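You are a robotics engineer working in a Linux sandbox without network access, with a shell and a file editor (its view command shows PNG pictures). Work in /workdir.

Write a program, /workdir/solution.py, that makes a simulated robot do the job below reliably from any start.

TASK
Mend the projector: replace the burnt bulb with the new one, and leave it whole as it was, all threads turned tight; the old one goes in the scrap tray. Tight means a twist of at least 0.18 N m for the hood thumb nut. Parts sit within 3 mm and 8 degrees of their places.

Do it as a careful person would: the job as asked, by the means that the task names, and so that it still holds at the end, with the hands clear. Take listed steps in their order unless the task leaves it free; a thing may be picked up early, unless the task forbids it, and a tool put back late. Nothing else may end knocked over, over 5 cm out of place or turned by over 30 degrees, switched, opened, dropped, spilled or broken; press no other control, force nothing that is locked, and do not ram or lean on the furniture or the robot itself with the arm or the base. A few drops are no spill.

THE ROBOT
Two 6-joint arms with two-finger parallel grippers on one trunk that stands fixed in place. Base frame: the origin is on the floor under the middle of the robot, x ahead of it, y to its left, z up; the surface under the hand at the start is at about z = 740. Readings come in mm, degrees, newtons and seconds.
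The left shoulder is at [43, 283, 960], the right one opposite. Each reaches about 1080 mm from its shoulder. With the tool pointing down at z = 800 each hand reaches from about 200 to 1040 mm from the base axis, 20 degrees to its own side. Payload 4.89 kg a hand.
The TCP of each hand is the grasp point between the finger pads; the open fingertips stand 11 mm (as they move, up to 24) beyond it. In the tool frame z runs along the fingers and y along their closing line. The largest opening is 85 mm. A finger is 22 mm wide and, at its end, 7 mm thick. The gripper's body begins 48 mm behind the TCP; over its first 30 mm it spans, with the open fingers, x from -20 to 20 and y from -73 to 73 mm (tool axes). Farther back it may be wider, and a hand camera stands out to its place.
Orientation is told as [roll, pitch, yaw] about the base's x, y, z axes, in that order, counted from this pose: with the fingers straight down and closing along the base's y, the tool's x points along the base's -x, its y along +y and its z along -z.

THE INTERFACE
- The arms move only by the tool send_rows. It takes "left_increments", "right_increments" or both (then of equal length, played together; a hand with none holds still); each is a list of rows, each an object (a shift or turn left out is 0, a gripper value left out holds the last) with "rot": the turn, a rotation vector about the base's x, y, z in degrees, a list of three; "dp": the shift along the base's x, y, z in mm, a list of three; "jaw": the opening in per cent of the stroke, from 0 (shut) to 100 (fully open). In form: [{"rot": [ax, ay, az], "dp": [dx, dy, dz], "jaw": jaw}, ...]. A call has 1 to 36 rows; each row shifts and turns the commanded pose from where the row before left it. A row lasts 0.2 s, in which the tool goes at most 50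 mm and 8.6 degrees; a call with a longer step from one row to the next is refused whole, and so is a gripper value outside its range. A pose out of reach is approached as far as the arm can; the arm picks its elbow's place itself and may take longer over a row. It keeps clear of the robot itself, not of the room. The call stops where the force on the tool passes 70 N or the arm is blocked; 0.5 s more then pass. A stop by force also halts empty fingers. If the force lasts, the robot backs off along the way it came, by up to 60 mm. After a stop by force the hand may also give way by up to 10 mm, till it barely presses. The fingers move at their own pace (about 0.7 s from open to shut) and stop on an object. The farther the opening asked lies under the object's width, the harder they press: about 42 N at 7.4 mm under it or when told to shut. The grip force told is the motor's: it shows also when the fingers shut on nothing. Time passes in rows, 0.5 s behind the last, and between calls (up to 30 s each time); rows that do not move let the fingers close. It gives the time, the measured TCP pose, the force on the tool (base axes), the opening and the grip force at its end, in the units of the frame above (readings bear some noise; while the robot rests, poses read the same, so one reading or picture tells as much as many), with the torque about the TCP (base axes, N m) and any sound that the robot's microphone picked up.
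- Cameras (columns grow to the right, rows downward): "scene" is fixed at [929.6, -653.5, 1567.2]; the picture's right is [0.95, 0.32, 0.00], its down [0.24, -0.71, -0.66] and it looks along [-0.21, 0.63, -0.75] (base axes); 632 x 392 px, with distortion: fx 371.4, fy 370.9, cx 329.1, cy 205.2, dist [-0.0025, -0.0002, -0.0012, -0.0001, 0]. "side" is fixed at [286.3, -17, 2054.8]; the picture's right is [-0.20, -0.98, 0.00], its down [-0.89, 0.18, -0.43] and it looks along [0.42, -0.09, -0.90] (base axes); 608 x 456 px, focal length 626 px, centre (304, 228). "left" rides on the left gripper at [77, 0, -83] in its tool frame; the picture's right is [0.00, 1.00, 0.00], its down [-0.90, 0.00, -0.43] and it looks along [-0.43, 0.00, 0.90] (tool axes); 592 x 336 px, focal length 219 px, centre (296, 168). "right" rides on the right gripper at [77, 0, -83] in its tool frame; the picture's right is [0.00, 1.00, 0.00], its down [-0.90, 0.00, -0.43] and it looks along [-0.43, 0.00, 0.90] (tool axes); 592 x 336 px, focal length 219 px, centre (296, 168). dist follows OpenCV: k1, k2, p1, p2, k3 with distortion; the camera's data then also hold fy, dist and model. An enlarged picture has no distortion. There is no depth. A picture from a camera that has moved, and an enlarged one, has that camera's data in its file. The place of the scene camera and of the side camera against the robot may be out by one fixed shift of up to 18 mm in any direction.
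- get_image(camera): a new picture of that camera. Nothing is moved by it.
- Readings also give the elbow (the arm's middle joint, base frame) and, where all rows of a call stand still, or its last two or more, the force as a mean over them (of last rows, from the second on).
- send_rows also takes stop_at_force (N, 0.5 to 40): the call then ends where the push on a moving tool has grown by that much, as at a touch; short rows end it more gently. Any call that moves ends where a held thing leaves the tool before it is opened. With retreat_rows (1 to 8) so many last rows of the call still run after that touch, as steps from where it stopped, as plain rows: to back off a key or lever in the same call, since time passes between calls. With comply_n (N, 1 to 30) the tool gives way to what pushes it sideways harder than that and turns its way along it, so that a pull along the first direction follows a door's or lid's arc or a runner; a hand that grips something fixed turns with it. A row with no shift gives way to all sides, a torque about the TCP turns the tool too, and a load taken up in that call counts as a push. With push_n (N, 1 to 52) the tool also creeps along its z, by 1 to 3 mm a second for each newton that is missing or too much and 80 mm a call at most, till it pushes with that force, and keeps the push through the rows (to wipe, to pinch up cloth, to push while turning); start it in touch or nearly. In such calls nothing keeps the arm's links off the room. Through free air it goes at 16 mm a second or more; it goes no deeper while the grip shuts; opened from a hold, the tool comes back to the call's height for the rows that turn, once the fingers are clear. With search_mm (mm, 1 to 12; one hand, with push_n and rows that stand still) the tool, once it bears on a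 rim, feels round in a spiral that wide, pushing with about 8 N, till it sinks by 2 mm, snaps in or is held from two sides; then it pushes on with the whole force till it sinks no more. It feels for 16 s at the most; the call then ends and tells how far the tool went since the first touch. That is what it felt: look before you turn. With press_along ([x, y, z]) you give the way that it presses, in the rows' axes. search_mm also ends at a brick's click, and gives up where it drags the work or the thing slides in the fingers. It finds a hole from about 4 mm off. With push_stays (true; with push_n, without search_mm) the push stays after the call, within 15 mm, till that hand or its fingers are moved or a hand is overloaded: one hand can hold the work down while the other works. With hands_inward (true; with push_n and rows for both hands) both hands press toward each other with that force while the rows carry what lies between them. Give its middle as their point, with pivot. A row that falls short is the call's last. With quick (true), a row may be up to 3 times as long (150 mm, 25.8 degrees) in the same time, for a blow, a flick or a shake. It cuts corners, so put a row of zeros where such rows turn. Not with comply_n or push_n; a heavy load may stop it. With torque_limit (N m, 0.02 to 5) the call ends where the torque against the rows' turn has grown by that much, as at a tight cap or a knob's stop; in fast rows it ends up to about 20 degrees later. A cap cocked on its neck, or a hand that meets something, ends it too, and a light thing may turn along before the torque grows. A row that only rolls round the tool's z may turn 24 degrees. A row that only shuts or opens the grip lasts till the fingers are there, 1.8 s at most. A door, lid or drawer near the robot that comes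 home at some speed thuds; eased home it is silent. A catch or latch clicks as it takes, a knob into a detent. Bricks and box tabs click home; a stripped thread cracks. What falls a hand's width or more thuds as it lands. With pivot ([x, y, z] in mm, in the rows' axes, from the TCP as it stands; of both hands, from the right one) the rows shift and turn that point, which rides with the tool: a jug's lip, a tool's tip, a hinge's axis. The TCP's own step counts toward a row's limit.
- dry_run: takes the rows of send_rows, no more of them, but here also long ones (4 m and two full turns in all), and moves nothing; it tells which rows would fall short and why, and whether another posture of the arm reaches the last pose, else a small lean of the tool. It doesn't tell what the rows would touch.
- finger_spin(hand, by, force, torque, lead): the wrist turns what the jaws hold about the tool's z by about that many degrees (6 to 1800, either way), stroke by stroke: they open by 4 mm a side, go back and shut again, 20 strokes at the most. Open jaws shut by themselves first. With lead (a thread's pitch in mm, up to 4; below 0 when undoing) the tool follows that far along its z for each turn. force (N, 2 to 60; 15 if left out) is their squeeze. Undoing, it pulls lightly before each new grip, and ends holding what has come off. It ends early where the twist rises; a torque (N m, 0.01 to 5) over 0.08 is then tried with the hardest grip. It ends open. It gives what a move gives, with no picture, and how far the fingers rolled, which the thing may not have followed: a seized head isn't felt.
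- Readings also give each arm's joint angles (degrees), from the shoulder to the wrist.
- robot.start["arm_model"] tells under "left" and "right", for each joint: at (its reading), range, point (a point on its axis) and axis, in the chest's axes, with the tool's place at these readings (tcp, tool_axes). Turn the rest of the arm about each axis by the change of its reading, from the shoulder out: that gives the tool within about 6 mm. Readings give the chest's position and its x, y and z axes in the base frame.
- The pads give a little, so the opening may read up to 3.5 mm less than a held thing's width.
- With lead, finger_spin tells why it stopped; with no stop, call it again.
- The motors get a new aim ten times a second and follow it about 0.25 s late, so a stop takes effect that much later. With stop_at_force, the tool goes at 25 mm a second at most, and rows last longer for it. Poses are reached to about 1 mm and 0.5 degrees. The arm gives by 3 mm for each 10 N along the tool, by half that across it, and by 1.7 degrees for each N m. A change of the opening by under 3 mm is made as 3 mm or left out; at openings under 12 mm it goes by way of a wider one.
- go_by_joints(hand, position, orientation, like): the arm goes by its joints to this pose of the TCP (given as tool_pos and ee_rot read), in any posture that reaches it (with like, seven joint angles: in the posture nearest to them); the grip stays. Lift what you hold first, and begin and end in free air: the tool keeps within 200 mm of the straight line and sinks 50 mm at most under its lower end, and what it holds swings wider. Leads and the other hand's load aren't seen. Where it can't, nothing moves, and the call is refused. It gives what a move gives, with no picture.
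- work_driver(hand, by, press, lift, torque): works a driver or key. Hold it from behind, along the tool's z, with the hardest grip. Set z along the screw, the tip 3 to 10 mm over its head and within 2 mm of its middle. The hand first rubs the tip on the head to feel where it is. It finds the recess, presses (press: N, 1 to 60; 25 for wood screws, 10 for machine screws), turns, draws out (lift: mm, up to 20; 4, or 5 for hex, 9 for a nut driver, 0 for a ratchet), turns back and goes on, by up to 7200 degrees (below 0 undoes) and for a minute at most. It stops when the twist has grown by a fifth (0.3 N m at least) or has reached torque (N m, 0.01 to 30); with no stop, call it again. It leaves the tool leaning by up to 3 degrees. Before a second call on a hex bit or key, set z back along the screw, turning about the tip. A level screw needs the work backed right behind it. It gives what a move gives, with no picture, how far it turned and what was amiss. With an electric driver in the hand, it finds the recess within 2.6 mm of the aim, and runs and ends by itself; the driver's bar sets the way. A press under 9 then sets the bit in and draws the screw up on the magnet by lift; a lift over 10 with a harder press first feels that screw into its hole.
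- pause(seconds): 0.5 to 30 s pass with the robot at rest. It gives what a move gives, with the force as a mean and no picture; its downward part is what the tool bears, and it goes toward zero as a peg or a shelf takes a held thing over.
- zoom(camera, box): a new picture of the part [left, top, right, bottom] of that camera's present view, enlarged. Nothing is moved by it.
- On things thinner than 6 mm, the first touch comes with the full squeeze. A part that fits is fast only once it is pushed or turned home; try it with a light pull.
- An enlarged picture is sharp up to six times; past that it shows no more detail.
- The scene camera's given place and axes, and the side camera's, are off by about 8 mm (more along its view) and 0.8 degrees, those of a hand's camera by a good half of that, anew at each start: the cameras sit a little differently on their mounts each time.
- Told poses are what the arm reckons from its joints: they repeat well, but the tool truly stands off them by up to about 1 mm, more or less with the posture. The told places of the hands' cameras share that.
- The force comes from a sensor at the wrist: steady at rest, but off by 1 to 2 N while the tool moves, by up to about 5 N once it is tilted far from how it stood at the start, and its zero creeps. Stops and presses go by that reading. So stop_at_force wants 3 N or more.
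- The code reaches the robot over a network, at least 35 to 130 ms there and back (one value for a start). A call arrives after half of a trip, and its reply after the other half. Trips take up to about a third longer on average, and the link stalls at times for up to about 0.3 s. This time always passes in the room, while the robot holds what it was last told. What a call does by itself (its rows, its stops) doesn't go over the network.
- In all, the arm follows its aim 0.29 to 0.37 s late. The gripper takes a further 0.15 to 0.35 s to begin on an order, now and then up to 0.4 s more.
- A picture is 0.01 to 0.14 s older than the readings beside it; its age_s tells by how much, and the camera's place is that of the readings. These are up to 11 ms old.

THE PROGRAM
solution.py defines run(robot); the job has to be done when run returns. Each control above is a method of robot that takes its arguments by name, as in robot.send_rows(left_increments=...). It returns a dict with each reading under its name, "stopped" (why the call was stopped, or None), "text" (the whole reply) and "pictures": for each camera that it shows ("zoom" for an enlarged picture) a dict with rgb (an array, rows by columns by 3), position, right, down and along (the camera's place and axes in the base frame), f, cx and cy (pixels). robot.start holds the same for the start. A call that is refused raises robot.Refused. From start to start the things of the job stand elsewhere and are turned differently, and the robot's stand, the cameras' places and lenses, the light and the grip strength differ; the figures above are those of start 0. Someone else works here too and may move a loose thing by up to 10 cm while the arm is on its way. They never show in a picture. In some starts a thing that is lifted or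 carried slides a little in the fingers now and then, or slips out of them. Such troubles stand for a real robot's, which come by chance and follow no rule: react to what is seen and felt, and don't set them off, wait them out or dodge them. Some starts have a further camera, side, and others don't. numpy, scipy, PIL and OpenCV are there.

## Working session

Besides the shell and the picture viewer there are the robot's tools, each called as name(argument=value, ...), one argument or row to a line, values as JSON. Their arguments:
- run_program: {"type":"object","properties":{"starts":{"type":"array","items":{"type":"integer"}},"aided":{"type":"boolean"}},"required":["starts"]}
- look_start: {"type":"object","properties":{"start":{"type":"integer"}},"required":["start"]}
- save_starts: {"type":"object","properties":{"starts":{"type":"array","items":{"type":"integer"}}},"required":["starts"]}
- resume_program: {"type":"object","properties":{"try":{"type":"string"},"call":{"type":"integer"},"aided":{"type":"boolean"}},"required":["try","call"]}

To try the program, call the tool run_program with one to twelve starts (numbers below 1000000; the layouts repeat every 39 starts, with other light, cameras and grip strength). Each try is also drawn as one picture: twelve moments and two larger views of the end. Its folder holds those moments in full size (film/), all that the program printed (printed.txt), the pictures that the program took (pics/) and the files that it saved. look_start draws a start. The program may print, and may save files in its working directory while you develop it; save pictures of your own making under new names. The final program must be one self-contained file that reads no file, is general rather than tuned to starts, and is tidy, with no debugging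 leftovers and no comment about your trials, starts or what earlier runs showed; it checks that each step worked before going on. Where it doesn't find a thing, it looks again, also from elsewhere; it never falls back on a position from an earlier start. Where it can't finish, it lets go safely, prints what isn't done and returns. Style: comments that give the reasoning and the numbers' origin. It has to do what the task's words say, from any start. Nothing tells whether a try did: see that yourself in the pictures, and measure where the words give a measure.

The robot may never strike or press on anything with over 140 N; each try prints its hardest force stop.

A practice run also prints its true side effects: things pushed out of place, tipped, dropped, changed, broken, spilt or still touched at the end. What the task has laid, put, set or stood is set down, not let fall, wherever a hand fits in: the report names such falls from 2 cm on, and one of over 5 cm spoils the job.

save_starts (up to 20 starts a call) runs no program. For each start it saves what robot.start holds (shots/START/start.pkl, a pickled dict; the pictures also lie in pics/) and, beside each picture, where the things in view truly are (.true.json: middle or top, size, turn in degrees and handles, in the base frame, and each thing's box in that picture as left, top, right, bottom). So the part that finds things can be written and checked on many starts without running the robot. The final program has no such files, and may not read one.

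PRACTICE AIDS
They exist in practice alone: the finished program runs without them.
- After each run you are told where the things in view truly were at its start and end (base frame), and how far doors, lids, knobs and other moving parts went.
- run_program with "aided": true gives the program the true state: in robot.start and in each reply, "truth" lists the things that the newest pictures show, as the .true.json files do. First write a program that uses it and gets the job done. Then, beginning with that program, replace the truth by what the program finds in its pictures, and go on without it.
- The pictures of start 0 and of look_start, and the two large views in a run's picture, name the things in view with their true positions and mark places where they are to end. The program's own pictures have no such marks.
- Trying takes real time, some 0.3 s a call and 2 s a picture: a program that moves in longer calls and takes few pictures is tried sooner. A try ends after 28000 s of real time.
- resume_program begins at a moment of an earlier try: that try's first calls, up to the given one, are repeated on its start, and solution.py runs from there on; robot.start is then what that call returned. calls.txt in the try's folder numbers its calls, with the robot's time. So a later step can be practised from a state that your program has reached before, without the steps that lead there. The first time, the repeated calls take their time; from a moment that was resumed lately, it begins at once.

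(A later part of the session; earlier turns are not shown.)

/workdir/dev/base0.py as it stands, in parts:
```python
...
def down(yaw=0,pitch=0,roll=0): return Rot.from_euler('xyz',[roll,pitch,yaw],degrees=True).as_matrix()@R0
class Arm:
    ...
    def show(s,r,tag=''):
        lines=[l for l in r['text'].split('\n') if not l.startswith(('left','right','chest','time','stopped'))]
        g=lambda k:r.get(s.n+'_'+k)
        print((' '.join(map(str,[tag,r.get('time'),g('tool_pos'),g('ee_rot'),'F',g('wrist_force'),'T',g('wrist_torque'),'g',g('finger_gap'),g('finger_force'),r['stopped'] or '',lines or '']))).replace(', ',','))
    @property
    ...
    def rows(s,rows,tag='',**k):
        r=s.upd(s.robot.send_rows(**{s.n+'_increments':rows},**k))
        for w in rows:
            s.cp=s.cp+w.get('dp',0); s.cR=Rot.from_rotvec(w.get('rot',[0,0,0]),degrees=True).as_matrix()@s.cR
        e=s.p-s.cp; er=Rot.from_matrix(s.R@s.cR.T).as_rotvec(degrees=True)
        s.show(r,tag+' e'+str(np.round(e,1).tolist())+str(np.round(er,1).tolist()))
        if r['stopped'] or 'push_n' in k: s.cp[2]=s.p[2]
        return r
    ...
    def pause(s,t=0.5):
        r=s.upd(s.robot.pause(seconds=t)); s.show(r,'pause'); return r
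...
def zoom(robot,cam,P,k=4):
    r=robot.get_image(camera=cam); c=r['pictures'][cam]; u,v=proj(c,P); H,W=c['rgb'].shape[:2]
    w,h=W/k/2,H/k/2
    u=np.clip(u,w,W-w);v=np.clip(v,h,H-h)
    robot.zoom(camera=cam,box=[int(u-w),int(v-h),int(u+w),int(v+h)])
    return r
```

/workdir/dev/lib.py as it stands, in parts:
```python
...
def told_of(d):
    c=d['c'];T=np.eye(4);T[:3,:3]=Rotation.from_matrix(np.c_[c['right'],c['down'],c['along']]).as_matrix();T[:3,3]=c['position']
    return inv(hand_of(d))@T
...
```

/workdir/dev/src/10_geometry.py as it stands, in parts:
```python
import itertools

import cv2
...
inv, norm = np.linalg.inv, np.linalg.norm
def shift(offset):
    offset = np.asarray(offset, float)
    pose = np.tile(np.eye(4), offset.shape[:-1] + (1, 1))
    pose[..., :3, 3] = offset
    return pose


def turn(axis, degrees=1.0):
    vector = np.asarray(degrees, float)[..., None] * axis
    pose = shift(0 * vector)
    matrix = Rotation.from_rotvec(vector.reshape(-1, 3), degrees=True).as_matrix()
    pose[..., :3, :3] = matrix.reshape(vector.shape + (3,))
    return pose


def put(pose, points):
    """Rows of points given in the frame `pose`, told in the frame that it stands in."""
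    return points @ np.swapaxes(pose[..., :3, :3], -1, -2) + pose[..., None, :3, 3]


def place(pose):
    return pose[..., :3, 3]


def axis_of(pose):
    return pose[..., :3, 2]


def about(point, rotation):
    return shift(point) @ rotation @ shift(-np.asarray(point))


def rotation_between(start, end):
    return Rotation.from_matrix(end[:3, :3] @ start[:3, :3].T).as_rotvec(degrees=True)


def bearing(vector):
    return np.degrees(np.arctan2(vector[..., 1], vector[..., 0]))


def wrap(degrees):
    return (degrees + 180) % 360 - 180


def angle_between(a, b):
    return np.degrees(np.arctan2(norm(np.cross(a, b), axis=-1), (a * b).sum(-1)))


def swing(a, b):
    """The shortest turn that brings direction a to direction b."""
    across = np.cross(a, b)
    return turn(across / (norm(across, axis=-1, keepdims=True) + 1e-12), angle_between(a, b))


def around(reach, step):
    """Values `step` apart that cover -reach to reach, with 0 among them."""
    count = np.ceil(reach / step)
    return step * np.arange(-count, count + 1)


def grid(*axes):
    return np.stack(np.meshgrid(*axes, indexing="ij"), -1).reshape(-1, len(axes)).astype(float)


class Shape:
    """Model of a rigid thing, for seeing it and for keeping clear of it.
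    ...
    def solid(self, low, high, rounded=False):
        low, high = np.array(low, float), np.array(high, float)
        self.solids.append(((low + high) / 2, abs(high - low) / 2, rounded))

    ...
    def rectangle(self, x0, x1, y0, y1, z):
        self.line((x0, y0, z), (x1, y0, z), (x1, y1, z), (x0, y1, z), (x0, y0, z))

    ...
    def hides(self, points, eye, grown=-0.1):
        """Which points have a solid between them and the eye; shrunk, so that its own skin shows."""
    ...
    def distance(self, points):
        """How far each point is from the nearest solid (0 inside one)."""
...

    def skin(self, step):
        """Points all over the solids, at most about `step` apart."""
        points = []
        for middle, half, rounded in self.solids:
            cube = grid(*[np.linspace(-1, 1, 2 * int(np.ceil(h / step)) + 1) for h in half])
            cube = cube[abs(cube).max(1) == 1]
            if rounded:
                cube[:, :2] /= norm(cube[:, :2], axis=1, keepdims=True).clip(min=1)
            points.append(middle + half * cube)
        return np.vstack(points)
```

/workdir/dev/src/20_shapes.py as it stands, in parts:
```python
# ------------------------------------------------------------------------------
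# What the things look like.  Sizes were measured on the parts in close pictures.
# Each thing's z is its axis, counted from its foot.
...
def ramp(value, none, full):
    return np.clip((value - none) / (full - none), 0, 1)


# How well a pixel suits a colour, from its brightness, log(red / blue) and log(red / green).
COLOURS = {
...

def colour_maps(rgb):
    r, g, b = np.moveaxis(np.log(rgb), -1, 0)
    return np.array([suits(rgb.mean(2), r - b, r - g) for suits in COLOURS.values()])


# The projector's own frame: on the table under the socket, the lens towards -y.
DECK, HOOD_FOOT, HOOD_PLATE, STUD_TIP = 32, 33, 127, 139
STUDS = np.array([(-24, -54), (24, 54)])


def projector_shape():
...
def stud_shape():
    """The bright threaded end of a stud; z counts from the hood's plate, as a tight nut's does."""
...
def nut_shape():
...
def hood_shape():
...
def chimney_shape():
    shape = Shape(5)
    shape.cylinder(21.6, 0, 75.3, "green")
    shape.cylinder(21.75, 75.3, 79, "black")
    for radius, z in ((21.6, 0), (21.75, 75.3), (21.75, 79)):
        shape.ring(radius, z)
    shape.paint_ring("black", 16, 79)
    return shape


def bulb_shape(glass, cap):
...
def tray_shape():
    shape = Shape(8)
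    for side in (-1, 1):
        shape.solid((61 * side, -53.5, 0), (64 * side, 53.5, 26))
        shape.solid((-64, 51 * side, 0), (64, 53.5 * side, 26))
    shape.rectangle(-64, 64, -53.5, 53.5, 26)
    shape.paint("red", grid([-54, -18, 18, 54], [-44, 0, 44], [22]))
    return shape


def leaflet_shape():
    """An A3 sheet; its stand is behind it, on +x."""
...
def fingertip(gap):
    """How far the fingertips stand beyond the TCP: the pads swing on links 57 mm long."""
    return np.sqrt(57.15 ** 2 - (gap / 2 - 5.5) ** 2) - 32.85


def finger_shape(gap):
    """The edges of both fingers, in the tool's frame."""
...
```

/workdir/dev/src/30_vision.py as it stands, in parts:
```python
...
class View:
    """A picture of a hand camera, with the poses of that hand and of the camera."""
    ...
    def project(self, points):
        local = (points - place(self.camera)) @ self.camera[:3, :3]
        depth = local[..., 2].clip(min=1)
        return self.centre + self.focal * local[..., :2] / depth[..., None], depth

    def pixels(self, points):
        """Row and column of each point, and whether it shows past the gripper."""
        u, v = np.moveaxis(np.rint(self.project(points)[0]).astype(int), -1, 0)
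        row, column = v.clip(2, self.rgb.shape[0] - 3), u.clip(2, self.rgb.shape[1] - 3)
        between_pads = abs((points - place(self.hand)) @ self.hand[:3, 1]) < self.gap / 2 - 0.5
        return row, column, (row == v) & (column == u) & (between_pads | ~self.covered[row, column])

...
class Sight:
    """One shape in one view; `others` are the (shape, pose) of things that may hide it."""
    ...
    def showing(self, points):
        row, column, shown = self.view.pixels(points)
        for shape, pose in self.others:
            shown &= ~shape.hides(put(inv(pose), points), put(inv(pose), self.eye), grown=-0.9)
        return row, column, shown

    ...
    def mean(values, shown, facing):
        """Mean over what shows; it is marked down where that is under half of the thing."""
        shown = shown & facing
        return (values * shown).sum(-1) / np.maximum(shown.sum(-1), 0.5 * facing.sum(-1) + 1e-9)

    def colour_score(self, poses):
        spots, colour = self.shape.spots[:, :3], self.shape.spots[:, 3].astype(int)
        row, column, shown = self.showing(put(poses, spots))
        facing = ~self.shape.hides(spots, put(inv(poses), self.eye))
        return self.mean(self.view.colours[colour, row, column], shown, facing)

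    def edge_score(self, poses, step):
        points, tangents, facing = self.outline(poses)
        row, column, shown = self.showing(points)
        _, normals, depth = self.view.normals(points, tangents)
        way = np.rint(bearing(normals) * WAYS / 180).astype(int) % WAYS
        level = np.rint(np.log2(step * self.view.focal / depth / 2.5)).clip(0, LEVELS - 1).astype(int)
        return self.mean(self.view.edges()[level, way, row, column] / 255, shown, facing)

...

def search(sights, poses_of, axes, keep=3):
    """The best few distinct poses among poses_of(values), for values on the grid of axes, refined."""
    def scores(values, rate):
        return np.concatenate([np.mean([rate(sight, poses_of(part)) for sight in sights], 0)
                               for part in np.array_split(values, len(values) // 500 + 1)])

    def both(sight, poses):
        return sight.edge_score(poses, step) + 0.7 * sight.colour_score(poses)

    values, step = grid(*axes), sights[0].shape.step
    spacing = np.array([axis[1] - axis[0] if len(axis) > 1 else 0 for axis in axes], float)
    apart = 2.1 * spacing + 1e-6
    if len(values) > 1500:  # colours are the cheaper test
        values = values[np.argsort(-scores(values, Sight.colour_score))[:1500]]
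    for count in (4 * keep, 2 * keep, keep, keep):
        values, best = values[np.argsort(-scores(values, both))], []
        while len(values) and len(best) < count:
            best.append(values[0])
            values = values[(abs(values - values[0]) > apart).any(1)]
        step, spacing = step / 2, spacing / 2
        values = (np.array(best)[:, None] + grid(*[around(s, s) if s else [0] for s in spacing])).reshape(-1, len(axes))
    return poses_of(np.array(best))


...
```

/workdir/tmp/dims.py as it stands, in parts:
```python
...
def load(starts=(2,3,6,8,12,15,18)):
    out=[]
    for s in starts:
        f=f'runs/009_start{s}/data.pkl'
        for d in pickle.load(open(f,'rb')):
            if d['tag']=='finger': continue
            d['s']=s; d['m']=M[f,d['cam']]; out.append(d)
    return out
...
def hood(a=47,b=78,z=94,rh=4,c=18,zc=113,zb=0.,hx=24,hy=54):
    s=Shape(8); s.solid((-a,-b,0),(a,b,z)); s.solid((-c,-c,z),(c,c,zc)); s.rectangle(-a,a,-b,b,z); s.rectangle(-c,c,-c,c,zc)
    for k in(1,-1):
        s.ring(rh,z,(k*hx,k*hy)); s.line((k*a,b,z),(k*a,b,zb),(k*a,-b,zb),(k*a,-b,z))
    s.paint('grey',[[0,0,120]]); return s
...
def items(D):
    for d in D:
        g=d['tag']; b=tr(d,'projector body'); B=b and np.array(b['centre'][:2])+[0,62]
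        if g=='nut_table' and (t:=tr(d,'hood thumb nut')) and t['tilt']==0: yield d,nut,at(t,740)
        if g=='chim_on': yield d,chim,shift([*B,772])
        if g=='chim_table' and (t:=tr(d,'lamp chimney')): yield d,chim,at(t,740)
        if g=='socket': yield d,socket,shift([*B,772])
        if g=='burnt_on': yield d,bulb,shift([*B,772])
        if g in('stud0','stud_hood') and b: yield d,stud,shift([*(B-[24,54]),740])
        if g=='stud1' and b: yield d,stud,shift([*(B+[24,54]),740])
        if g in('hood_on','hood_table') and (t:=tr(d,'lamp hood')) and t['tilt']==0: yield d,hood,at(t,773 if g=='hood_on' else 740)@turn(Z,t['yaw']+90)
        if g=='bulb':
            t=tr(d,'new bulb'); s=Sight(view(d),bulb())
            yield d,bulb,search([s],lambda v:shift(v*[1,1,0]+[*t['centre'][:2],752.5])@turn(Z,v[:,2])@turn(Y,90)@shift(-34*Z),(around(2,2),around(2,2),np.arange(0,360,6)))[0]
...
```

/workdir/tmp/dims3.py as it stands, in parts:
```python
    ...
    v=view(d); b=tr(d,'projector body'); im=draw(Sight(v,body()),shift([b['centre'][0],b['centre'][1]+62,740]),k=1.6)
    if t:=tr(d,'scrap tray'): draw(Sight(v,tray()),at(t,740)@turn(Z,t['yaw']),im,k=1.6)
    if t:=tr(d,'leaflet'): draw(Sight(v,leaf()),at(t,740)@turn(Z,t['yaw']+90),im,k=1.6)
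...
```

```bash
cd /workdir && python3 - <<'E'
f='dev/src/20_shapes.py';s=open(f).read()
i=s.index('# How well a pixel');j=s.index('def colour_maps')
s=s[:i]+'''# Each camera's colours are scaled so that the table comes out as WOOD.  How well a pixel then
# suits a colour is judged from its brightness, log(red / blue) and log(red / green).
WOOD = np.array([146.0, 123.0, 72.0])
COLOURS = {
    "wood": lambda light, warm, red: ramp(abs(warm - 0.75), 0.2, 0.12) * ramp(abs(red - 0.17), 0.12, 0.07),
    "brass": lambda light, warm, red: ramp(warm, 0.84, 1.0) * ramp(red, 0.6, 0.45),
    "red": lambda light, warm, red: ramp(red, 0.4, 0.6) * ramp(warm - red, 0.7, 0.45),
    "blue": lambda light, warm, red: ramp(warm, 0.05, -0.35),
    "slate": lambda light, warm, red: ramp(warm, 0.3, 0.05) * ramp(light, 150, 125),
    "black": lambda light, warm, red: ramp(light, 95, 65) * ramp(warm, 0.7, 0.45),
    "white": lambda light, warm, red: ramp(light, 70, 100) * ramp(abs(warm), 0.55, 0.4),
    "grey": lambda light, warm, red: ramp(abs(warm), 0.66, 0.56),  # glass on wood, too
}


'''+s[j:]
s=s.replace('"green")','"grey")')
s=s.replace('''    shape.rectangle(-64, 64, -53.5, 53.5, 26)
''','''    shape.solid((-64, -53.5, 0), (64, 53.5, TRAY_FLOOR))
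    shape.rectangle(-64, 64, -53.5, 53.5, 26)
''').replace('''STUDS = np.array([(-24, -54), (24, 54)])
''','''STUDS = np.array([(-24, -54), (24, 54)])
TRAY_FLOOR = 4
''')
s+='''
def gripper_balls(gap):
    """Balls (x, y, z, radius) in the tool's frame that enclose the hand."""
    y, tip = gap / 2, fingertip(max(gap - 10, 0))  # the tips move outward as the fingers shut
    side = np.vstack([grid([-7, 0, 7], [y + 3.5], tip - np.array([4, 14, 24, 34]), [4]),
                      grid([-4, 4], [y + 9], tip - np.array([11, 22, 33]), [5]),
                      grid([-6, 6], [y + 12], [tip - 50], [13]),
                      grid([-4, 4], [y / 2 + 14, y / 2 + 34], [-48], [16]),
                      grid([0], [10, y / 2 + 32], [-69], [21])])
    body = [(0, 0, -108, 42), (0, 0, -150, 46), (0, 0, -195, 48), (0, 0, -242, 60), (-50, 0, -145, 25)]
    camera = [(85, 0, -100, 32), (55, 0, -132, 25)]
    return np.vstack([side, side * [1, -1, 1, 1], body, camera])


DOWN = np.diag([-1.0, 1.0, -1.0, 1.0])  # the tool with its fingers straight down


class Thing:
    """A thing on the table: its model, how it may be held, and where it is believed to be.

    tilts: the angles of its axis from upright at which it can lie on a flat top.
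    girth: its size across the axis; width: the same where the fingers take it.
    grips: (angle of the tool from the axis, height on the axis, how far the tips go past that point).
    spins: into how many turns about its axis that look alike a full turn is split.
    seat, lift: its pose on the projector, and how far it must rise to be clear of that.
    """

    def __init__(self, name, shape, height, girth=0, tilts=(0,), width=0, grips=(), spins=24, seat=None, lift=0):
        self.name, self.shape, self.width, self.lift = name, shape, width or girth, lift
        self.pose = None
        self.seat = None if seat is None else shift(seat)
        self.middle = shift(height / 2 * Z)
        self.skin = shape.skin(2 * shape.step)
        self.radius = norm(self.skin - place(self.middle), axis=1).max()
        self.round = spins > 2
        self.spins = turn(Z, np.arange(spins) * 360 / spins)
        self.rests = [shift(abs(axis_of(turn(Y, tilt))) @ (girth / 2, 0, height / 2) * Z)
                      @ turn(Y, tilt) @ inv(self.middle) for tilt in tilts]
        self.grips = np.array([turn(Z, side) @ shift(level * Z) @ turn(Y, angle) @ DOWN
                               @ shift((past - fingertip(self.width)) * Z)
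                               for lean, level, past in grips for angle in {lean, -lean}
                               for side in range(0, 360, 15 if self.round else 90)])

    def centre(self):
        return place(self.pose @ self.middle)

    def tilt(self):
        return angle_between(axis_of(self.pose), Z)

'''
open(f,'w').write(s)

f='dev/src/30_vision.py';s=open(f).read()
i=s.index('def search(')
s=s[:i]+'''def search(sights, poses_of, values, spacing, keep):
    """The best few distinct poses_of(values), each refined between the rows of values, and their scores."""
    def scores(rate):
        return np.concatenate([np.mean([rate(sight, poses_of(part)) for sight in sights], 0)
                               for part in np.array_split(values, len(values) // 500 + 1)])

    def both(sight, poses):
        return sight.edge_score(poses, step) + 0.7 * sight.colour_score(poses)

    step, apart = sights[0].shape.step, 2.1 * spacing + 1e-6
    if len(values) > 1000:
        values = values[np.argsort(-scores(Sight.quick_score))[:1000]]
    for count in (4 * keep, 2 * keep, keep, keep):
        ranked, best = np.c_[values, scores(both)], []
        while len(ranked) and len(best) < count:
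            best.append(ranked[ranked[:, -1].argmax()])
            ranked = ranked[(abs(ranked - best[-1])[:, :-1] > apart).any(1)]
        best, step, spacing = np.array(best), step / 2, spacing / 2
        values = np.vstack(best[:, None, :-1] + grid(*[around(s, s) if s else [0] for s in spacing]))
    return poses_of(best[:, :-1]), best[:, -1]


Found = collections.namedtuple("Found", "pose edges colours")  # with the shares of both that agree


def fit(sights, pose, pivot, leeway):
    """Fits a pose to the edges.  It may shift along and turn about the axes of pivot by about leeway."""
    start, stiffness, change = inv(pivot) @ pose, (np.array(leeway) + 1e-4) ** -2, np.zeros(6)

    def moved(by):
        return pivot @ shift(by[..., :3]) @ turn(by[..., 3:]) @ start

    for reach in sights[0].shape.step * np.array([0.25, 0.12, 0.05, 0.03]):
        matches = [sight.matches(moved(change), reach) for sight in sights]
        for _ in range(3):
            trials = moved(change + 1e-3 * np.vstack([np.zeros(6), np.eye(6)]))
            misses = np.hstack([((sight.view.project(put(trials, own))[0] - found) * normals).sum(-1)
                                for sight, (own, found, normals, _) in zip(sights, matches)])
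            slopes = (misses[1:] - misses[0]) / 1e-3
            weighted = slopes / (1 + (misses[0] / 0.7) ** 2)  # an edge a pixel off is likely another one
            change -= np.linalg.solve(weighted @ slopes.T + np.diag(stiffness),
                                      weighted @ misses[0] + change * stiffness)
    pose = moved(change)
    return Found(pose, np.mean([sight.matches(pose, 0.4)[3] for sight in sights]),
                 np.mean([sight.colour_score(pose) for sight in sights]))


def locate(sights, pose, pivot, reach, keep=3):
    """The best fit within reach of a pose: three shifts along and three turns about the axes of pivot."""
    spacing = sights[0].shape.spacing()
    spacing *= np.array(reach) > spacing / 2
    values = grid(*[around(r, s) if s else [0] for r, s in zip(reach, spacing)])
    start = inv(pivot) @ pose
    guesses, _ = search(sights, lambda by: pivot @ shift(by[:, :3]) @ turn(by[:, 3:]) @ start, values, spacing, keep)
    return max((fit(sights, guess, guess @ inv(start), reach) for guess in guesses),
               key=lambda found: found.edges + 0.5 * found.colours)


def true_mount(views, told):
    """The camera's pose on the hand, from views (in the tool's frame) of its own fingers; None if unsure."""
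    for view in views:
        view.covered[:] = False
    sights = [Sight(view, finger_shape(view.gap)) for view in views]
    # A mount is out by some 5 mm, and by more along the view, which is nearly the tool's z.
    guesses, _ = search(sights, shift, grid(around(13, 1.5), around(9, 1.5), around(21, 1.5)), np.full(3, 1.5), 8)
    found = max((fit(sights, pose, told, (5, 5, 8, 0.4, 0.4, 0.4)) for pose in guesses), key=lambda f: f.edges)
    return inv(found.pose) @ told if found.edges > 0.85 else None

'''
s=s.replace('''    def colour_score(self, poses):''','''    def quick_score(self, poses):
        """The colours alone, with no heed to what is hidden: a cheap first sieve."""
        row, column, _ = self.view.pixels(put(poses, self.shape.spots[:, :3]))
        return self.view.colours[self.shape.spots[:, 3].astype(int), row, column].mean(-1)

    def colour_score(self, poses):''')
open(f,'w').write(s)
f='dev/src/10_geometry.py';s=open(f).read()
s=s.replace('import itertools\n','import collections\n')
s=s.replace('''    def skin(self, step):''','''    def spacing(self):
        """Steps of a search: three shifts, and three turns that move its ends about as far."""
        return np.repeat([self.step, np.degrees(2 * self.step / np.ptp(self.edges[:, :3], axis=0).max())], 3)

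    def skin(self, step):''')
open(f,'w').write(s)
E
cat > dev/src/40_arm.py <<'E'

# ------------------------------------------------------------------------------
# One arm: its reach, its moves and its camera.
# ------------------------------------------------------------------------------

class Setback(Exception):
    """Something did not go as meant; the step can be taken up again."""


# Lengths from robot.start["arm_model"]: TCP to wrist, the wrist's offsets along and across the arm.
TOOL_LENGTH, WRIST_AHEAD, WRIST_ASIDE, FOREARM_ASIDE = 242, 100, 134, 127
STRETCH = 813  # upper arm and forearm are 425 + 392 mm; they are never quite straightened
ROLL = 166  # the last joint ends at 175 degrees either way
SQUEEZE = 9  # the grip has its full force from 7.4 mm under a thing's width
PLAY = 10  # the jaws open this much wider than the thing between them


class Arm:
    def __init__(self, robot, name):
        self.robot, self.name = robot, name
        self.base = np.add(robot.start["chest position"], robot.start["arm_model"][name]["point"][0])
        self.side = np.sign(self.base[1])
        self.read(robot.start)
        self.aim = self.pose  # the commanded pose, on which the rows build
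        self.load = self.grip = None  # the thing held, and the tool's pose in that thing's frame
        picture, camera = robot.start["pictures"][name], np.eye(4)
        camera[:3] = np.transpose([picture[key] for key in ("right", "down", "along", "position")])
        camera[:3, :3] = Rotation.from_matrix(camera[:3, :3]).as_matrix()
        self.mount = self.told_mount = inv(self.pose) @ camera
        self.focal, self.frame = picture["f"], np.array(picture["rgb"].shape[1::-1])
        self.white = np.ones(3, "f4")

    def read(self, reply):
        def own(key):
            return reply.get(self.name + "_" + key)

        roll, pitch, yaw = own("ee_rot")
        self.pose = shift(own("tool_pos")) @ turn(Z, yaw) @ turn(Y, pitch) @ turn(X, roll) @ DOWN
        self.gap = own("finger_gap")
        self.force = np.array(own("wrist_force") if own("mean force") is None else own("mean force"))
        self.torque = np.array(own("wrist_torque"))
        self.stopped, self.heard = reply.get("stopped") or "", str(reply.get("heard"))

    # -- reach

    def posture(self, poses):
        """Heading of the arm, angle of its last joint, the two wrist housings, and the reach to spare."""
        wrist = place(poses) - TOOL_LENGTH * axis_of(poses) - self.base
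        heading = bearing(wrist) + self.side * np.degrees(
            np.arcsin(WRIST_ASIDE / norm(wrist[..., :2], axis=-1).clip(min=WRIST_ASIDE)))
        across = turn(Z, heading)[..., :3, 1]
        ahead = np.cross(axis_of(poses), across)
        bend = norm(ahead, axis=-1)  # 0 where the wrist's joints line up and would flip
        ahead /= bend[..., None] + 1e-9
        roll = np.degrees(np.arctan2(-(ahead * poses[..., :3, 1]).sum(-1), -(ahead * poses[..., :3, 0]).sum(-1)))
        joint = wrist - WRIST_AHEAD * ahead
        stretch = norm(joint + self.side * WRIST_ASIDE * across, axis=-1)
        housings = self.base + np.stack([joint, joint + self.side * FOREARM_ASIDE * across], -2)
        sound = (abs(roll) < ROLL) & (bend > 0.55) & (stretch > 230)
        return heading, roll, housings, np.where(sound, STRETCH - stretch, -100)

    def spare(self, poses):
        return self.posture(poses)[3]

    def drawn_in(self, pose):
        """The pose, brought towards the arm's base as far as it takes to reach it."""
        poses = shift(np.arange(0, 600, 10)[:, None] * turn(Z, bearing(self.base - place(pose)))[:3, 0]) @ pose
        return poses[np.argmax(self.spare(poses) > 0)]

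    def path(self, start, end, step):
        """Poses a row apart on the straight way; the hand turns the way round that its last joint allows."""
        ends = np.array([start, end])
        leans = swing(-Z, axis_of(ends))
        yaws = bearing(-(inv(leans) @ ends)[:, :3, 0])
        leans = Rotation.from_matrix(leans[:, :3, :3]).as_rotvec(degrees=True)
        heading, roll = self.posture(ends)[:2]
        yaws = heading + roll + wrap(yaws - heading - roll)
        a, b = np.c_[place(ends), leans, yaws]
        count = int(np.ceil(max(norm((b - a)[:3]) / step, (norm((b - a)[3:6]) + abs(b - a)[6]) / 8.3, 1)))
        between = np.linspace(a, b, count + 1)[1:]
        return shift(between[:, :3]) @ turn(between[:, 3:6]) @ turn(Z, between[:, 6]) @ DOWN

    # -- moves

    def follow(self, poses=(), gap=None, still=2, **stops):
        """Sets the jaws, then goes through the poses; True if one of the given stops ended the move.

        The still rows at the end let the arm settle and give a mean of the force.
        """
        poses = [self.aim, *poses]
        rows = [] if gap is None else [{"jaw": float(np.clip(gap / 0.85, 0, 100))}]
        rows += [{"dp": (place(b) - place(a)).tolist(), "rot": rotation_between(a, b).tolist()}
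                 for a, b in zip(poses, poses[1:])] + [{}] * still
        for part in np.array_split(rows, (len(rows) + 35) // 36):
            self.read(self.robot.send_rows(**{self.name + "_increments": list(part)}, **stops))
            if self.stopped:
                break
        # A reading is up to 1 mm off the commanded pose, so it only nudges the reckoning of it,
        # except where the robot has taken the measured pose as its new command.
        miss, twist = place(self.pose) - place(poses[-1]), rotation_between(poses[-1], self.pose)
        pressed = norm(self.force) > 6
        astray = not pressed and (norm(miss) > 4 or norm(twist) > 3)
        trust = 1 if self.stopped or astray or "push_n" in stops else 0 if pressed else 0.25
        self.aim = shift(trust * miss) @ about(place(poses[-1]), turn(trust * twist)) @ poses[-1]
        if self.load and ("left the tool" in self.stopped or self.gap < self.load.width - SQUEEZE + 2):
            thing, self.load = self.load, None
            thing.pose, thing.lost_at = None, place(self.pose)
            self.read(self.robot.pause(seconds=3))  # it may roll for a while
            raise Setback(f"the {thing.name} slipped out of the fingers")
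        if self.load:
            self.load.pose = self.pose @ inv(self.grip)
        if self.stopped and not stops:
            raise Setback(f"the {self.name} arm met something")
        return bool(self.stopped)

    def move(self, pose, step=40, **options):
        return self.follow(self.path(self.aim, pose, step), **options)

    def rise(self, by, step=10, **options):
        return self.move(shift(by * Z) @ self.aim, step, **options)

    def spin(self, point, degrees, rise=0.0, pace=23.0, **options):
        """Turns the hand about the upright line through a point; only a plain roll may go fast."""
        if angle_between(axis_of(self.aim), -Z) > 3 or norm((place(self.aim) - point)[:2]) > 2:
            pace = min(pace, 8.3)
        share = np.linspace(0, 1, int(abs(degrees) // pace) + 2)[1:]
        return self.follow(shift(rise * share[:, None] * Z) @ about(point, turn(Z, degrees * share)) @ self.aim,
                           **options)

    # -- pictures

    def picture(self, points=None, margin=0):
        """The whole picture, or an enlarged one of points (tool's frame) with a margin in mm round them."""
        if points is not None:
            local = put(inv(self.mount), points)
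            scale = self.focal / local[:, 2:].clip(min=20)
            low, high = ((local[:, :2] - margin) * scale).min(0), ((local[:, :2] + margin) * scale).max(0)
            size = self.frame * np.clip(((high - low) / self.frame).max(), 1 / 6, 1)  # sharp up to six times
            if size[0] < 0.9 * self.frame[0]:
                corner = np.clip((self.frame + low + high - size) / 2, 0, self.frame - size).astype(int)
                box = np.r_[corner, corner + size.astype(int)].tolist()
                return self.robot.zoom(camera=self.name, box=box)["pictures"]["zoom"]
        return self.robot.get_image(camera=self.name)["pictures"][self.name]

    def view(self, points=None, margin=0):
        picture = self.picture(None if points is None else put(inv(self.pose), points), margin)
        return View(picture, self.pose, self.mount, self.gap, self.white)

    def calibrate(self):
        """Finds how the camera truly sits, from the fingers at three openings; True if that worked."""
        views = []
        for gap, sides in ((45, [(-1, 1)]), (10, [(-1, 1)]), (85, [(-1,), (1,)])):
            self.follow(gap=gap)
            edges = finger_shape(self.gap).edges[:, :3]
            for side in sides:
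                picture = self.picture(edges[np.isin(np.sign(edges[:, 1]), side)], 4 if views else 14)
                views.append(View(picture, np.eye(4), self.told_mount, self.gap, self.white))
            mount = true_mount(views, self.told_mount)
            if mount is not None:
                self.mount = mount
        return mount is not None

E
cat > dev/src/50_bench.py <<'E'

# ------------------------------------------------------------------------------
# The bench: where things are, how they are found, and how a hand gets about.
# ------------------------------------------------------------------------------

MARGIN = 14  # kept from everything on the way: rough poses and the arm's lag come to about 8 mm
CELL = 10  # of the map of the table
IDLE_HAND = Shape(0)
IDLE_HAND.solid((-120, -90, -310), (120, 90, 25))


class Bench:
    def __init__(self, robot):
        self.arms = [Arm(robot, "left"), Arm(robot, "right")]  # later the one nearer the projector is first
        self.table = 740.0  # as the task gives it; measured once the projector is found
        self.cells = grid(np.arange(200, 1400, CELL), np.arange(-1000, 1001, CELL), [self.table])
        self.bare = self.inland = None  # per cell: mm to anything but bare wood, and to the table's edge
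        self.projector = Thing("projector", projector_shape(), STUD_TIP, spins=1)
        self.leaflet = Thing("leaflet", leaflet_shape(), 297, tilts=(28.5,), spins=1)
        self.tray = Thing("scrap tray", tray_shape(), 26, spins=2)
        # Grips near the axis are for the work on the projector.  Slanting ones serve to stand a thing
        # up or lay it down; with them the fingertips stay 2 mm or more off the table either way.
        nut_grips = [(0, 12, 8.7), (6, 12, 8), (20, 13, 7), (45, 15, 6), (90, 12, 9), (135, 5, 6), (180, 6, 3)]
        self.nuts = [Thing("thumb nut", nut_shape(), 18, 26, (0, 180, 90), 25.6, nut_grips,
                           seat=(*stud, HOOD_PLATE), lift=24) for stud in STUDS]
        self.hood = Thing("hood", hood_shape(), 115, 94, (0, 90), 36,
                          [(0, 104, 7), (7, 104, 6.5), (14, 104, 6), (45, 108, 7)],
                          spins=2, seat=HOOD_FOOT * Z, lift=STUD_TIP - HOOD_FOOT + 13)
        self.chimney = Thing("chimney", chimney_shape(), 80, 43.4, (0, 90, 180), 43.4,
                             [(0, 70, 12), (8, 70, 12), (16, 70, 12), (45, 55, 14), (60, 50, 14), (90, 45, 14),
                              (135, 25, 14), (180, 10, 12)], seat=DECK * Z, lift=80)
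        bulb_grips = [(0, 48, 12), (8, 48, 12), (16, 48, 12), (30, 40, 3.5), (45, 38, 4.5), (60, 36, 6),
                      (90, 34, 9.5), (120, 34, 6), (135, 34, 4.5)]
        self.old_bulb, self.new_bulb = [
            Thing(name, bulb_shape(glass, cap), 68, 25, (90, 0), 25, bulb_grips, seat=DECK * Z, lift=24)
            for name, glass, cap in (("burnt bulb", "black", "black"), ("new bulb", "grey", "blue"))]
        self.parts = [self.old_bulb, self.new_bulb, self.chimney, self.hood, *self.nuts]
        self.things = [self.projector, self.leaflet, self.tray, *self.parts]

    def others(self, *but):
        return [(thing.shape, thing.pose) for thing in self.things if thing.pose is not None and thing not in but]

    def seat_of(self, part):
        return self.projector.pose @ part.seat

    def seated(self, part, height=13):
        """Whether the part is on its seat, or at most `height` over it."""
        if part.pose is None or part.seat is None or self.projector.pose is None:
            return False
        off = place(part.pose) - place(self.seat_of(part))
        return norm(off[:2]) < 4 and -3 < off[2] < height and part.tilt() < 9

    # -- getting about

    def clearance(self, arm, poses, gap, but=None, carried=None):
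        """The least distance of the hand (and of the carried points) from the table and the things."""
        balls = gripper_balls(gap)
        if carried is not None:
            balls = np.vstack([balls, np.c_[carried, np.zeros(len(carried))]])
        points = np.concatenate([put(poses, balls[:, :3]), arm.posture(poses)[2]], -2)
        room = points[..., 2] - self.table
        for shape, pose in self.others(but, arm.load) + [(IDLE_HAND, o.aim) for o in self.arms if o is not arm]:
            room = np.minimum(room, shape.distance(put(inv(pose), points)))
        return (room - np.r_[balls[:, 3], 62, 62]).min(-1)

    def route(self, arm, goal):
        """Corners of the lowest free way: up, across and down.  What slips then has least far to fall."""
        carried = put(inv(arm.grip), arm.load.skin) if arm.load else None
        ends = np.array([arm.aim, goal])
        tight = self.clearance(arm, ends, arm.gap, carried=carried)
        for rise in (0, 10, 20, 35, 50, 70, 90, 120, 150, 190, 240, 300):
            level = place(ends)[:, 2].max() + rise
            corners = [arm.aim, *[arm.drawn_in(shift((level - end[2, 3]) * Z) @ end) for end in ends], goal]
            poses = np.concatenate([arm.path(a, b, 12) for a, b in zip(corners, corners[1:])])
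            # Where the way begins or ends in a tight place, it need only widen from there.
            need = (tight + 0.08 * norm(place(poses)[:, None, :2] - place(ends)[:, :2], axis=-1)).min(1)
            if (arm.spare(poses) > -2).all() and (self.clearance(arm, poses, arm.gap, carried=carried)
                                                  > need.clip(max=MARGIN) - 2).all():
                return corners[1:]
        raise Setback(f"the {self.name} hand has no free way")

    def travel(self, arm, goal):
        for corner in self.route(arm, goal):
            if norm(place(corner) - place(arm.aim)) > 1 or norm(rotation_between(arm.aim, corner)) > 1:
                arm.move(corner, 30 if arm.load else 45)

    def park(self, arm):
        """Beside the work and above everything on the table."""
        pose = shift((arm.base[0] + 330, arm.side * 560, self.table + 330)) @ DOWN
        if norm(place(pose) - place(arm.aim)) > 5:
            self.travel(arm, pose)

    def call_in(self, arm):
        """Only one hand is at work at a time."""
        for other in self.arms:
            if other is not arm:
                self.park(other)

    def awkwardness(self, arm, poses, gap, but=None, least=1.0):
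        """A cost of each pose: leaning, rolled or stretched far, or near things; inf where it can't be had."""
        _, roll, _, spare = arm.posture(poses)
        lean = angle_between(axis_of(poses), -Z)
        cost = lean / 10 + abs(roll) / 90 + (25 - spare).clip(min=0) / 20
        good = (spare > 0) & (lean < 63)
        room = np.zeros(cost.shape)
        room[good] = self.clearance(arm, poses[good], gap, but) if good.any() else 0
        return np.where(good & (room > least), cost + (MARGIN - room).clip(min=0) / 5, np.inf)

    def vantage(self, arm, point, distance, wanted, but=None):
        """Takes the hand to where it points at `point` from a distance and sees most of the wanted points."""
        self.call_in(arm)
        if not arm.load and arm.gap < 80 and self.clearance(arm, arm.aim, 85) > 3:
            arm.follow(gap=85, still=0)
        outward = turn(Z, bearing(point - arm.base))[:3, 1]
        lean, yaw, more = grid((0, 10, 20, 32, 45), np.arange(0, 360, 30), (0, 60)).T
        poses = shift(point) @ turn(outward, -lean) @ turn(Z, yaw) @ DOWN @ shift(-(distance + more[:, None]) * Z)
        eyes = place(poses @ arm.mount)[:, None]
        hidden = np.zeros((len(poses), len(wanted)), bool)
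        for shape, pose in self.others(but, arm.load):
            hidden |= shape.hides(put(inv(pose), wanted), put(inv(pose), eyes))
        cost = (self.awkwardness(arm, poses, arm.gap, least=MARGIN) + 10 * hidden.mean(1) + more / 30
                + abs(arm.posture(poses)[1] - arm.posture(arm.aim)[1]) / 200)
        if np.isinf(cost.min()):
            raise Setback(f"the {self.name} hand cannot get a view")
        self.travel(arm, poses[cost.argmin()])

    def nearest_arm(self, point):
        return min(self.arms, key=lambda arm: norm(arm.base - point))

    # -- finding things

    def lookouts(self, yaws=(0,)):
        """Poses from which the hands' cameras take in the whole table between them."""
        return [(arm, shift((arm.base[0] + ahead, arm.side * 270, self.table + 410)) @ turn(Z, arm.side * yaw) @ DOWN)
                for yaw in yaws for ahead in (620, 390) for arm in self.arms]

    def map_table(self):
        """Sets each camera's colours by the table, and maps where the table is bare."""
        bare = np.zeros(len(self.cells), np.uint8)
        for index, (arm, pose) in enumerate(self.lookouts()):
            self.travel(arm, pose)
            view = arm.view()
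            if index < len(self.arms):  # from the outer lookouts, the picture's upper half is nearly all table
                arm.white = (np.median(view.rgb[20:150, 150:-150], axis=(0, 1)) / WOOD).astype("f4")
            row, column, shown = view.pixels(self.cells)
            bare |= shown & (colour_maps(view.rgb / arm.white)[0, row, column] > 0.5)
        bare = bare.reshape(len(np.unique(self.cells[:, 0])), -1)
        bare = cv2.morphologyEx(bare, cv2.MORPH_CLOSE, np.ones((3, 3)))  # over seams and knots
        bare = cv2.morphologyEx(bare, cv2.MORPH_OPEN, np.ones((7, 7)))  # without laths and rails
        count, labels, stats, _ = cv2.connectedComponentsWithStats(bare)
        if count < 2:
            raise Setback("the table was not found")
        bare = (labels == 1 + stats[1:, cv2.CC_STAT_AREA].argmax()).astype(np.uint8)
        top = cv2.fillConvexPoly(bare.copy(), cv2.convexHull(cv2.findNonZero(bare)), 1)
        self.bare, self.inland = [CELL * cv2.distanceTransform(np.pad(mask, 1), cv2.DIST_L2, 5)[1:-1, 1:-1].ravel()
                                  for mask in (bare, top)]

    def calibrate(self, arm):
        """Calibrates a camera with bare wood behind the fingers, which lies some 150 mm ahead of the hand."""
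        self.call_in(arm)
        near = abs(norm((self.cells - arm.base)[:, :2], axis=1) - 620) < 120
        spot = self.cells[np.argmax(near * self.bare.clip(max=200) - 0.05 * abs(self.cells[:, 1] - arm.base[1] / 2))]
        for yaw in bearing(spot - arm.base) + np.array([0, 50, -50]):
            self.travel(arm, shift(spot) @ turn(Z, yaw) @ shift((-150, 0, 170)) @ DOWN)
            if arm.calibrate():
                return
        raise Setback(f"the {arm.name} camera does not make out its fingers")

    def sight(self, view, thing):
        # The chimney's glass hides nothing.
        return Sight(view, thing.shape, self.others(thing, *[self.chimney] * (thing.seat is None)))

    def inspect(self, arm, thing, reach=15, height=0):
        """Looks for a thing close to where it is believed to be, and takes over the pose found."""
        sights = [self.sight(arm.view(put(thing.pose, thing.skin), reach + 3), thing)]
        pivot = shift(thing.centre()) @ turn(Z, bearing(axis_of(thing.pose)))
        yaw = 0 if thing.round and abs(thing.tilt() - 90) > 70 else min(20, np.degrees(reach / thing.radius))
        found = locate(sights, thing.pose, pivot, (reach, reach, height, 0, 0, yaw))
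        if found.edges < 0.7 and thing in self.parts:  # it may lean on something, or sit askew
            askew = locate(sights, thing.pose, pivot, (reach, reach, 8, 12 * (thing.tilt() < 20), 12, yaw))
            found = askew if askew.edges > found.edges + 0.15 else found
        if found.edges < 0.5 or found.colours < 0.5:
            return False
        thing.pose = found.pose
        return True

    def floors(self, points, but):
        """The height of whatever is uppermost at each point of the table."""
        floor = np.full(len(points), self.table)
        for shape, pose in self.others(but, self.leaflet):
            for middle, half, _ in shape.solids * bool(axis_of(pose)[2] > 0.99):
                over = (abs(put(inv(pose), points) - middle)[:, :2] < half[:2]).all(1)
                floor[over] = np.maximum(floor[over], pose[2, 3] + middle[2] + half[2])
        return floor

    def guesses(self, view, thing):
        """Likely poses of a thing anywhere on the table in a view, the best first."""
        sight, step = self.sight(view, thing), thing.shape.step
        within = np.arange(-CELL / 2, CELL / 2, CELL / max(1, round(CELL / step)))
        points = np.vstack(self.cells[self.inland > 0][:, None] + grid(within, within, [0]))
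        points[:, 2] = self.floors(points, thing) if thing in self.parts else self.table
        from_anything = cv2.distanceTransform((view.colours[0] > 0.5).astype(np.uint8), cv2.DIST_L2, 3)
        results = []
        for rest in thing.rests:
            middles = points + place(rest @ thing.middle)
            row, column, shown = view.pixels(middles)
            shown &= from_anything[row, column] * view.project(middles)[1] / view.focal < min(0.6 * thing.radius, 20)
            shown[shown] = sight.showing(middles[shown])[2]
            turning = 0 if thing.round and abs(rest[2, 2]) > 0.9 else thing.shape.spacing()[5]
            yaws = np.arange(0, 360, turning or 360)
            values = np.c_[np.repeat(points[shown], len(yaws), 0), np.tile(yaws, shown.sum())]
            if len(values):
                results += zip(*search([sight], lambda by: shift(by[:, :3]) @ turn(Z, by[:, 3]) @ rest,
                                       values, np.array([step, step, 0, turning]), 2))
        return [pose for pose, score in sorted(results, key=lambda result: -result[1])[:3] if score > 0.75]

    def spot(self, arm, view, thing):
        """Tries the guesses that a view gives, each in an enlarged picture."""
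        for thing.pose in self.guesses(view, thing):
            if self.inspect(arm, thing, 2 * thing.shape.step):
                return
        thing.pose = None

    def seek(self, *things):
        """Finds the things whose place is not known: near where one was lost, then all over the table."""
        stations = self.lookouts((0, 90, -90))
        if things[0].lost_at is not None:
            above = shift((*things[0].lost_at[:2], self.table + 300))
            arm = self.nearest_arm(things[0].lost_at)
            stations = [(arm, arm.drawn_in(above @ turn(Z, yaw) @ DOWN)) for yaw in (0, 100, -100)] + stations
        for arm, pose in stations:
            if all(thing.pose is not None for thing in things):
                return
            if abs(pose[1, 3]) < 260 or min(abs(other.aim[1, 3]) for other in self.arms) < 260:
                self.call_in(arm)
            self.travel(arm, pose)
            if not arm.load and arm.gap < 80:
                arm.follow(gap=85)
            view = arm.view()
            for thing in things:
                if thing.pose is None:
                    self.spot(arm, view, thing)
        missing = [thing.name for thing in things if thing.pose is None and thing is not self.leaflet]
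        if missing:
            raise Setback("not found: " + ", ".join(missing))

    def lose(self, thing):
        thing.lost_at, thing.pose = thing.centre(), None
        return Setback(f"the {thing.name} is not where it was")

    def gauge(self):
        """Fixes the projector's pose by its two studs, or the nuts on them; what sits on it goes along."""
        arm, body = self.arms[0], self.projector
        riders = [(part, inv(body.pose) @ part.pose) for part in self.parts if self.seated(part)]

        def carry_riders():
            for part, pose in riders:
                part.pose = body.pose @ pose

        def look_from_above():
            tips = put(body.pose, np.c_[STUDS, [STUD_TIP + 8] * 2])
            self.vantage(arm, tips.mean(0), 70, tips)

        look_from_above()
        if not self.inspect(arm, body):
            former, body.pose = body.pose, None
            for part, _ in riders:
                part.pose = None
            try:
                self.seek(body)
            finally:
                body.pose = former if body.pose is None else body.pose
                carry_riders()
            raise Setback("the projector is not where it was")
        carry_riders()
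        ends = []
        for nut in self.nuts:
            shape, pose = (nut.shape, nut.pose) if self.seated(nut) else (stud_shape(), self.seat_of(nut))
            sights = [Sight(arm.view(put(pose, shape.edges[:, :3]), 10), shape)]
            found = locate(sights, pose, shift(place(pose)), (5, 5, 0, 0, 0, 0))
            if found.edges < 0.5 or found.colours < 0.4:
                raise Setback("a stud was not made out")
            ends.append(place(found.pose)[:2])
        if abs(norm(ends[1] - ends[0]) - norm(STUDS[1] - STUDS[0])) > 1.5:
            raise Setback("the studs were not made out well")
        body.pose = (shift((*np.mean(ends, 0), self.table))
                     @ turn(Z, bearing(ends[1] - ends[0]) - bearing(STUDS[1] - STUDS[0])))
        carry_riders()

    def survey(self):
        self.map_table()
        for arm in self.arms:
            self.calibrate(arm)
        self.seek(self.projector, self.leaflet, self.tray)
        self.arms.sort(key=lambda arm: norm(arm.base - self.projector.centre()))
        for part in self.parts:
            part.pose = None if part is self.new_bulb else self.seat_of(part)
        self.seek(self.new_bulb)
        # The hood's size in a close picture tells its height, and so the table's.
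        self.vantage(self.arms[0], self.hood.centre() + 60 * Z, 70, np.array([nut.centre() + 10 * Z for nut in self.nuts]))
        if not self.inspect(self.arms[0], self.hood, height=16):
            raise Setback("the hood was not made out")
        rise = self.hood.pose[2, 3] - HOOD_FOOT - self.table
        self.table += rise
        self.cells[:, 2] = self.table
        for thing in self.things:
            if thing.pose is not None:
                thing.pose = self.seat_of(thing) if thing is self.hood else shift(rise * Z) @ thing.pose
        self.gauge()

E
sed -i 's/        self.pose = None\n        self.seat/XX/' dev/src/20_shapes.py
python3 - <<'E'
f='/workdir/dev/src/20_shapes.py';s=open(f).read()
s=s.replace("        self.pose = None\n","        self.pose = self.lost_at = None\n")
open(f,'w').write(s)
E
```

```text
(no output)
```

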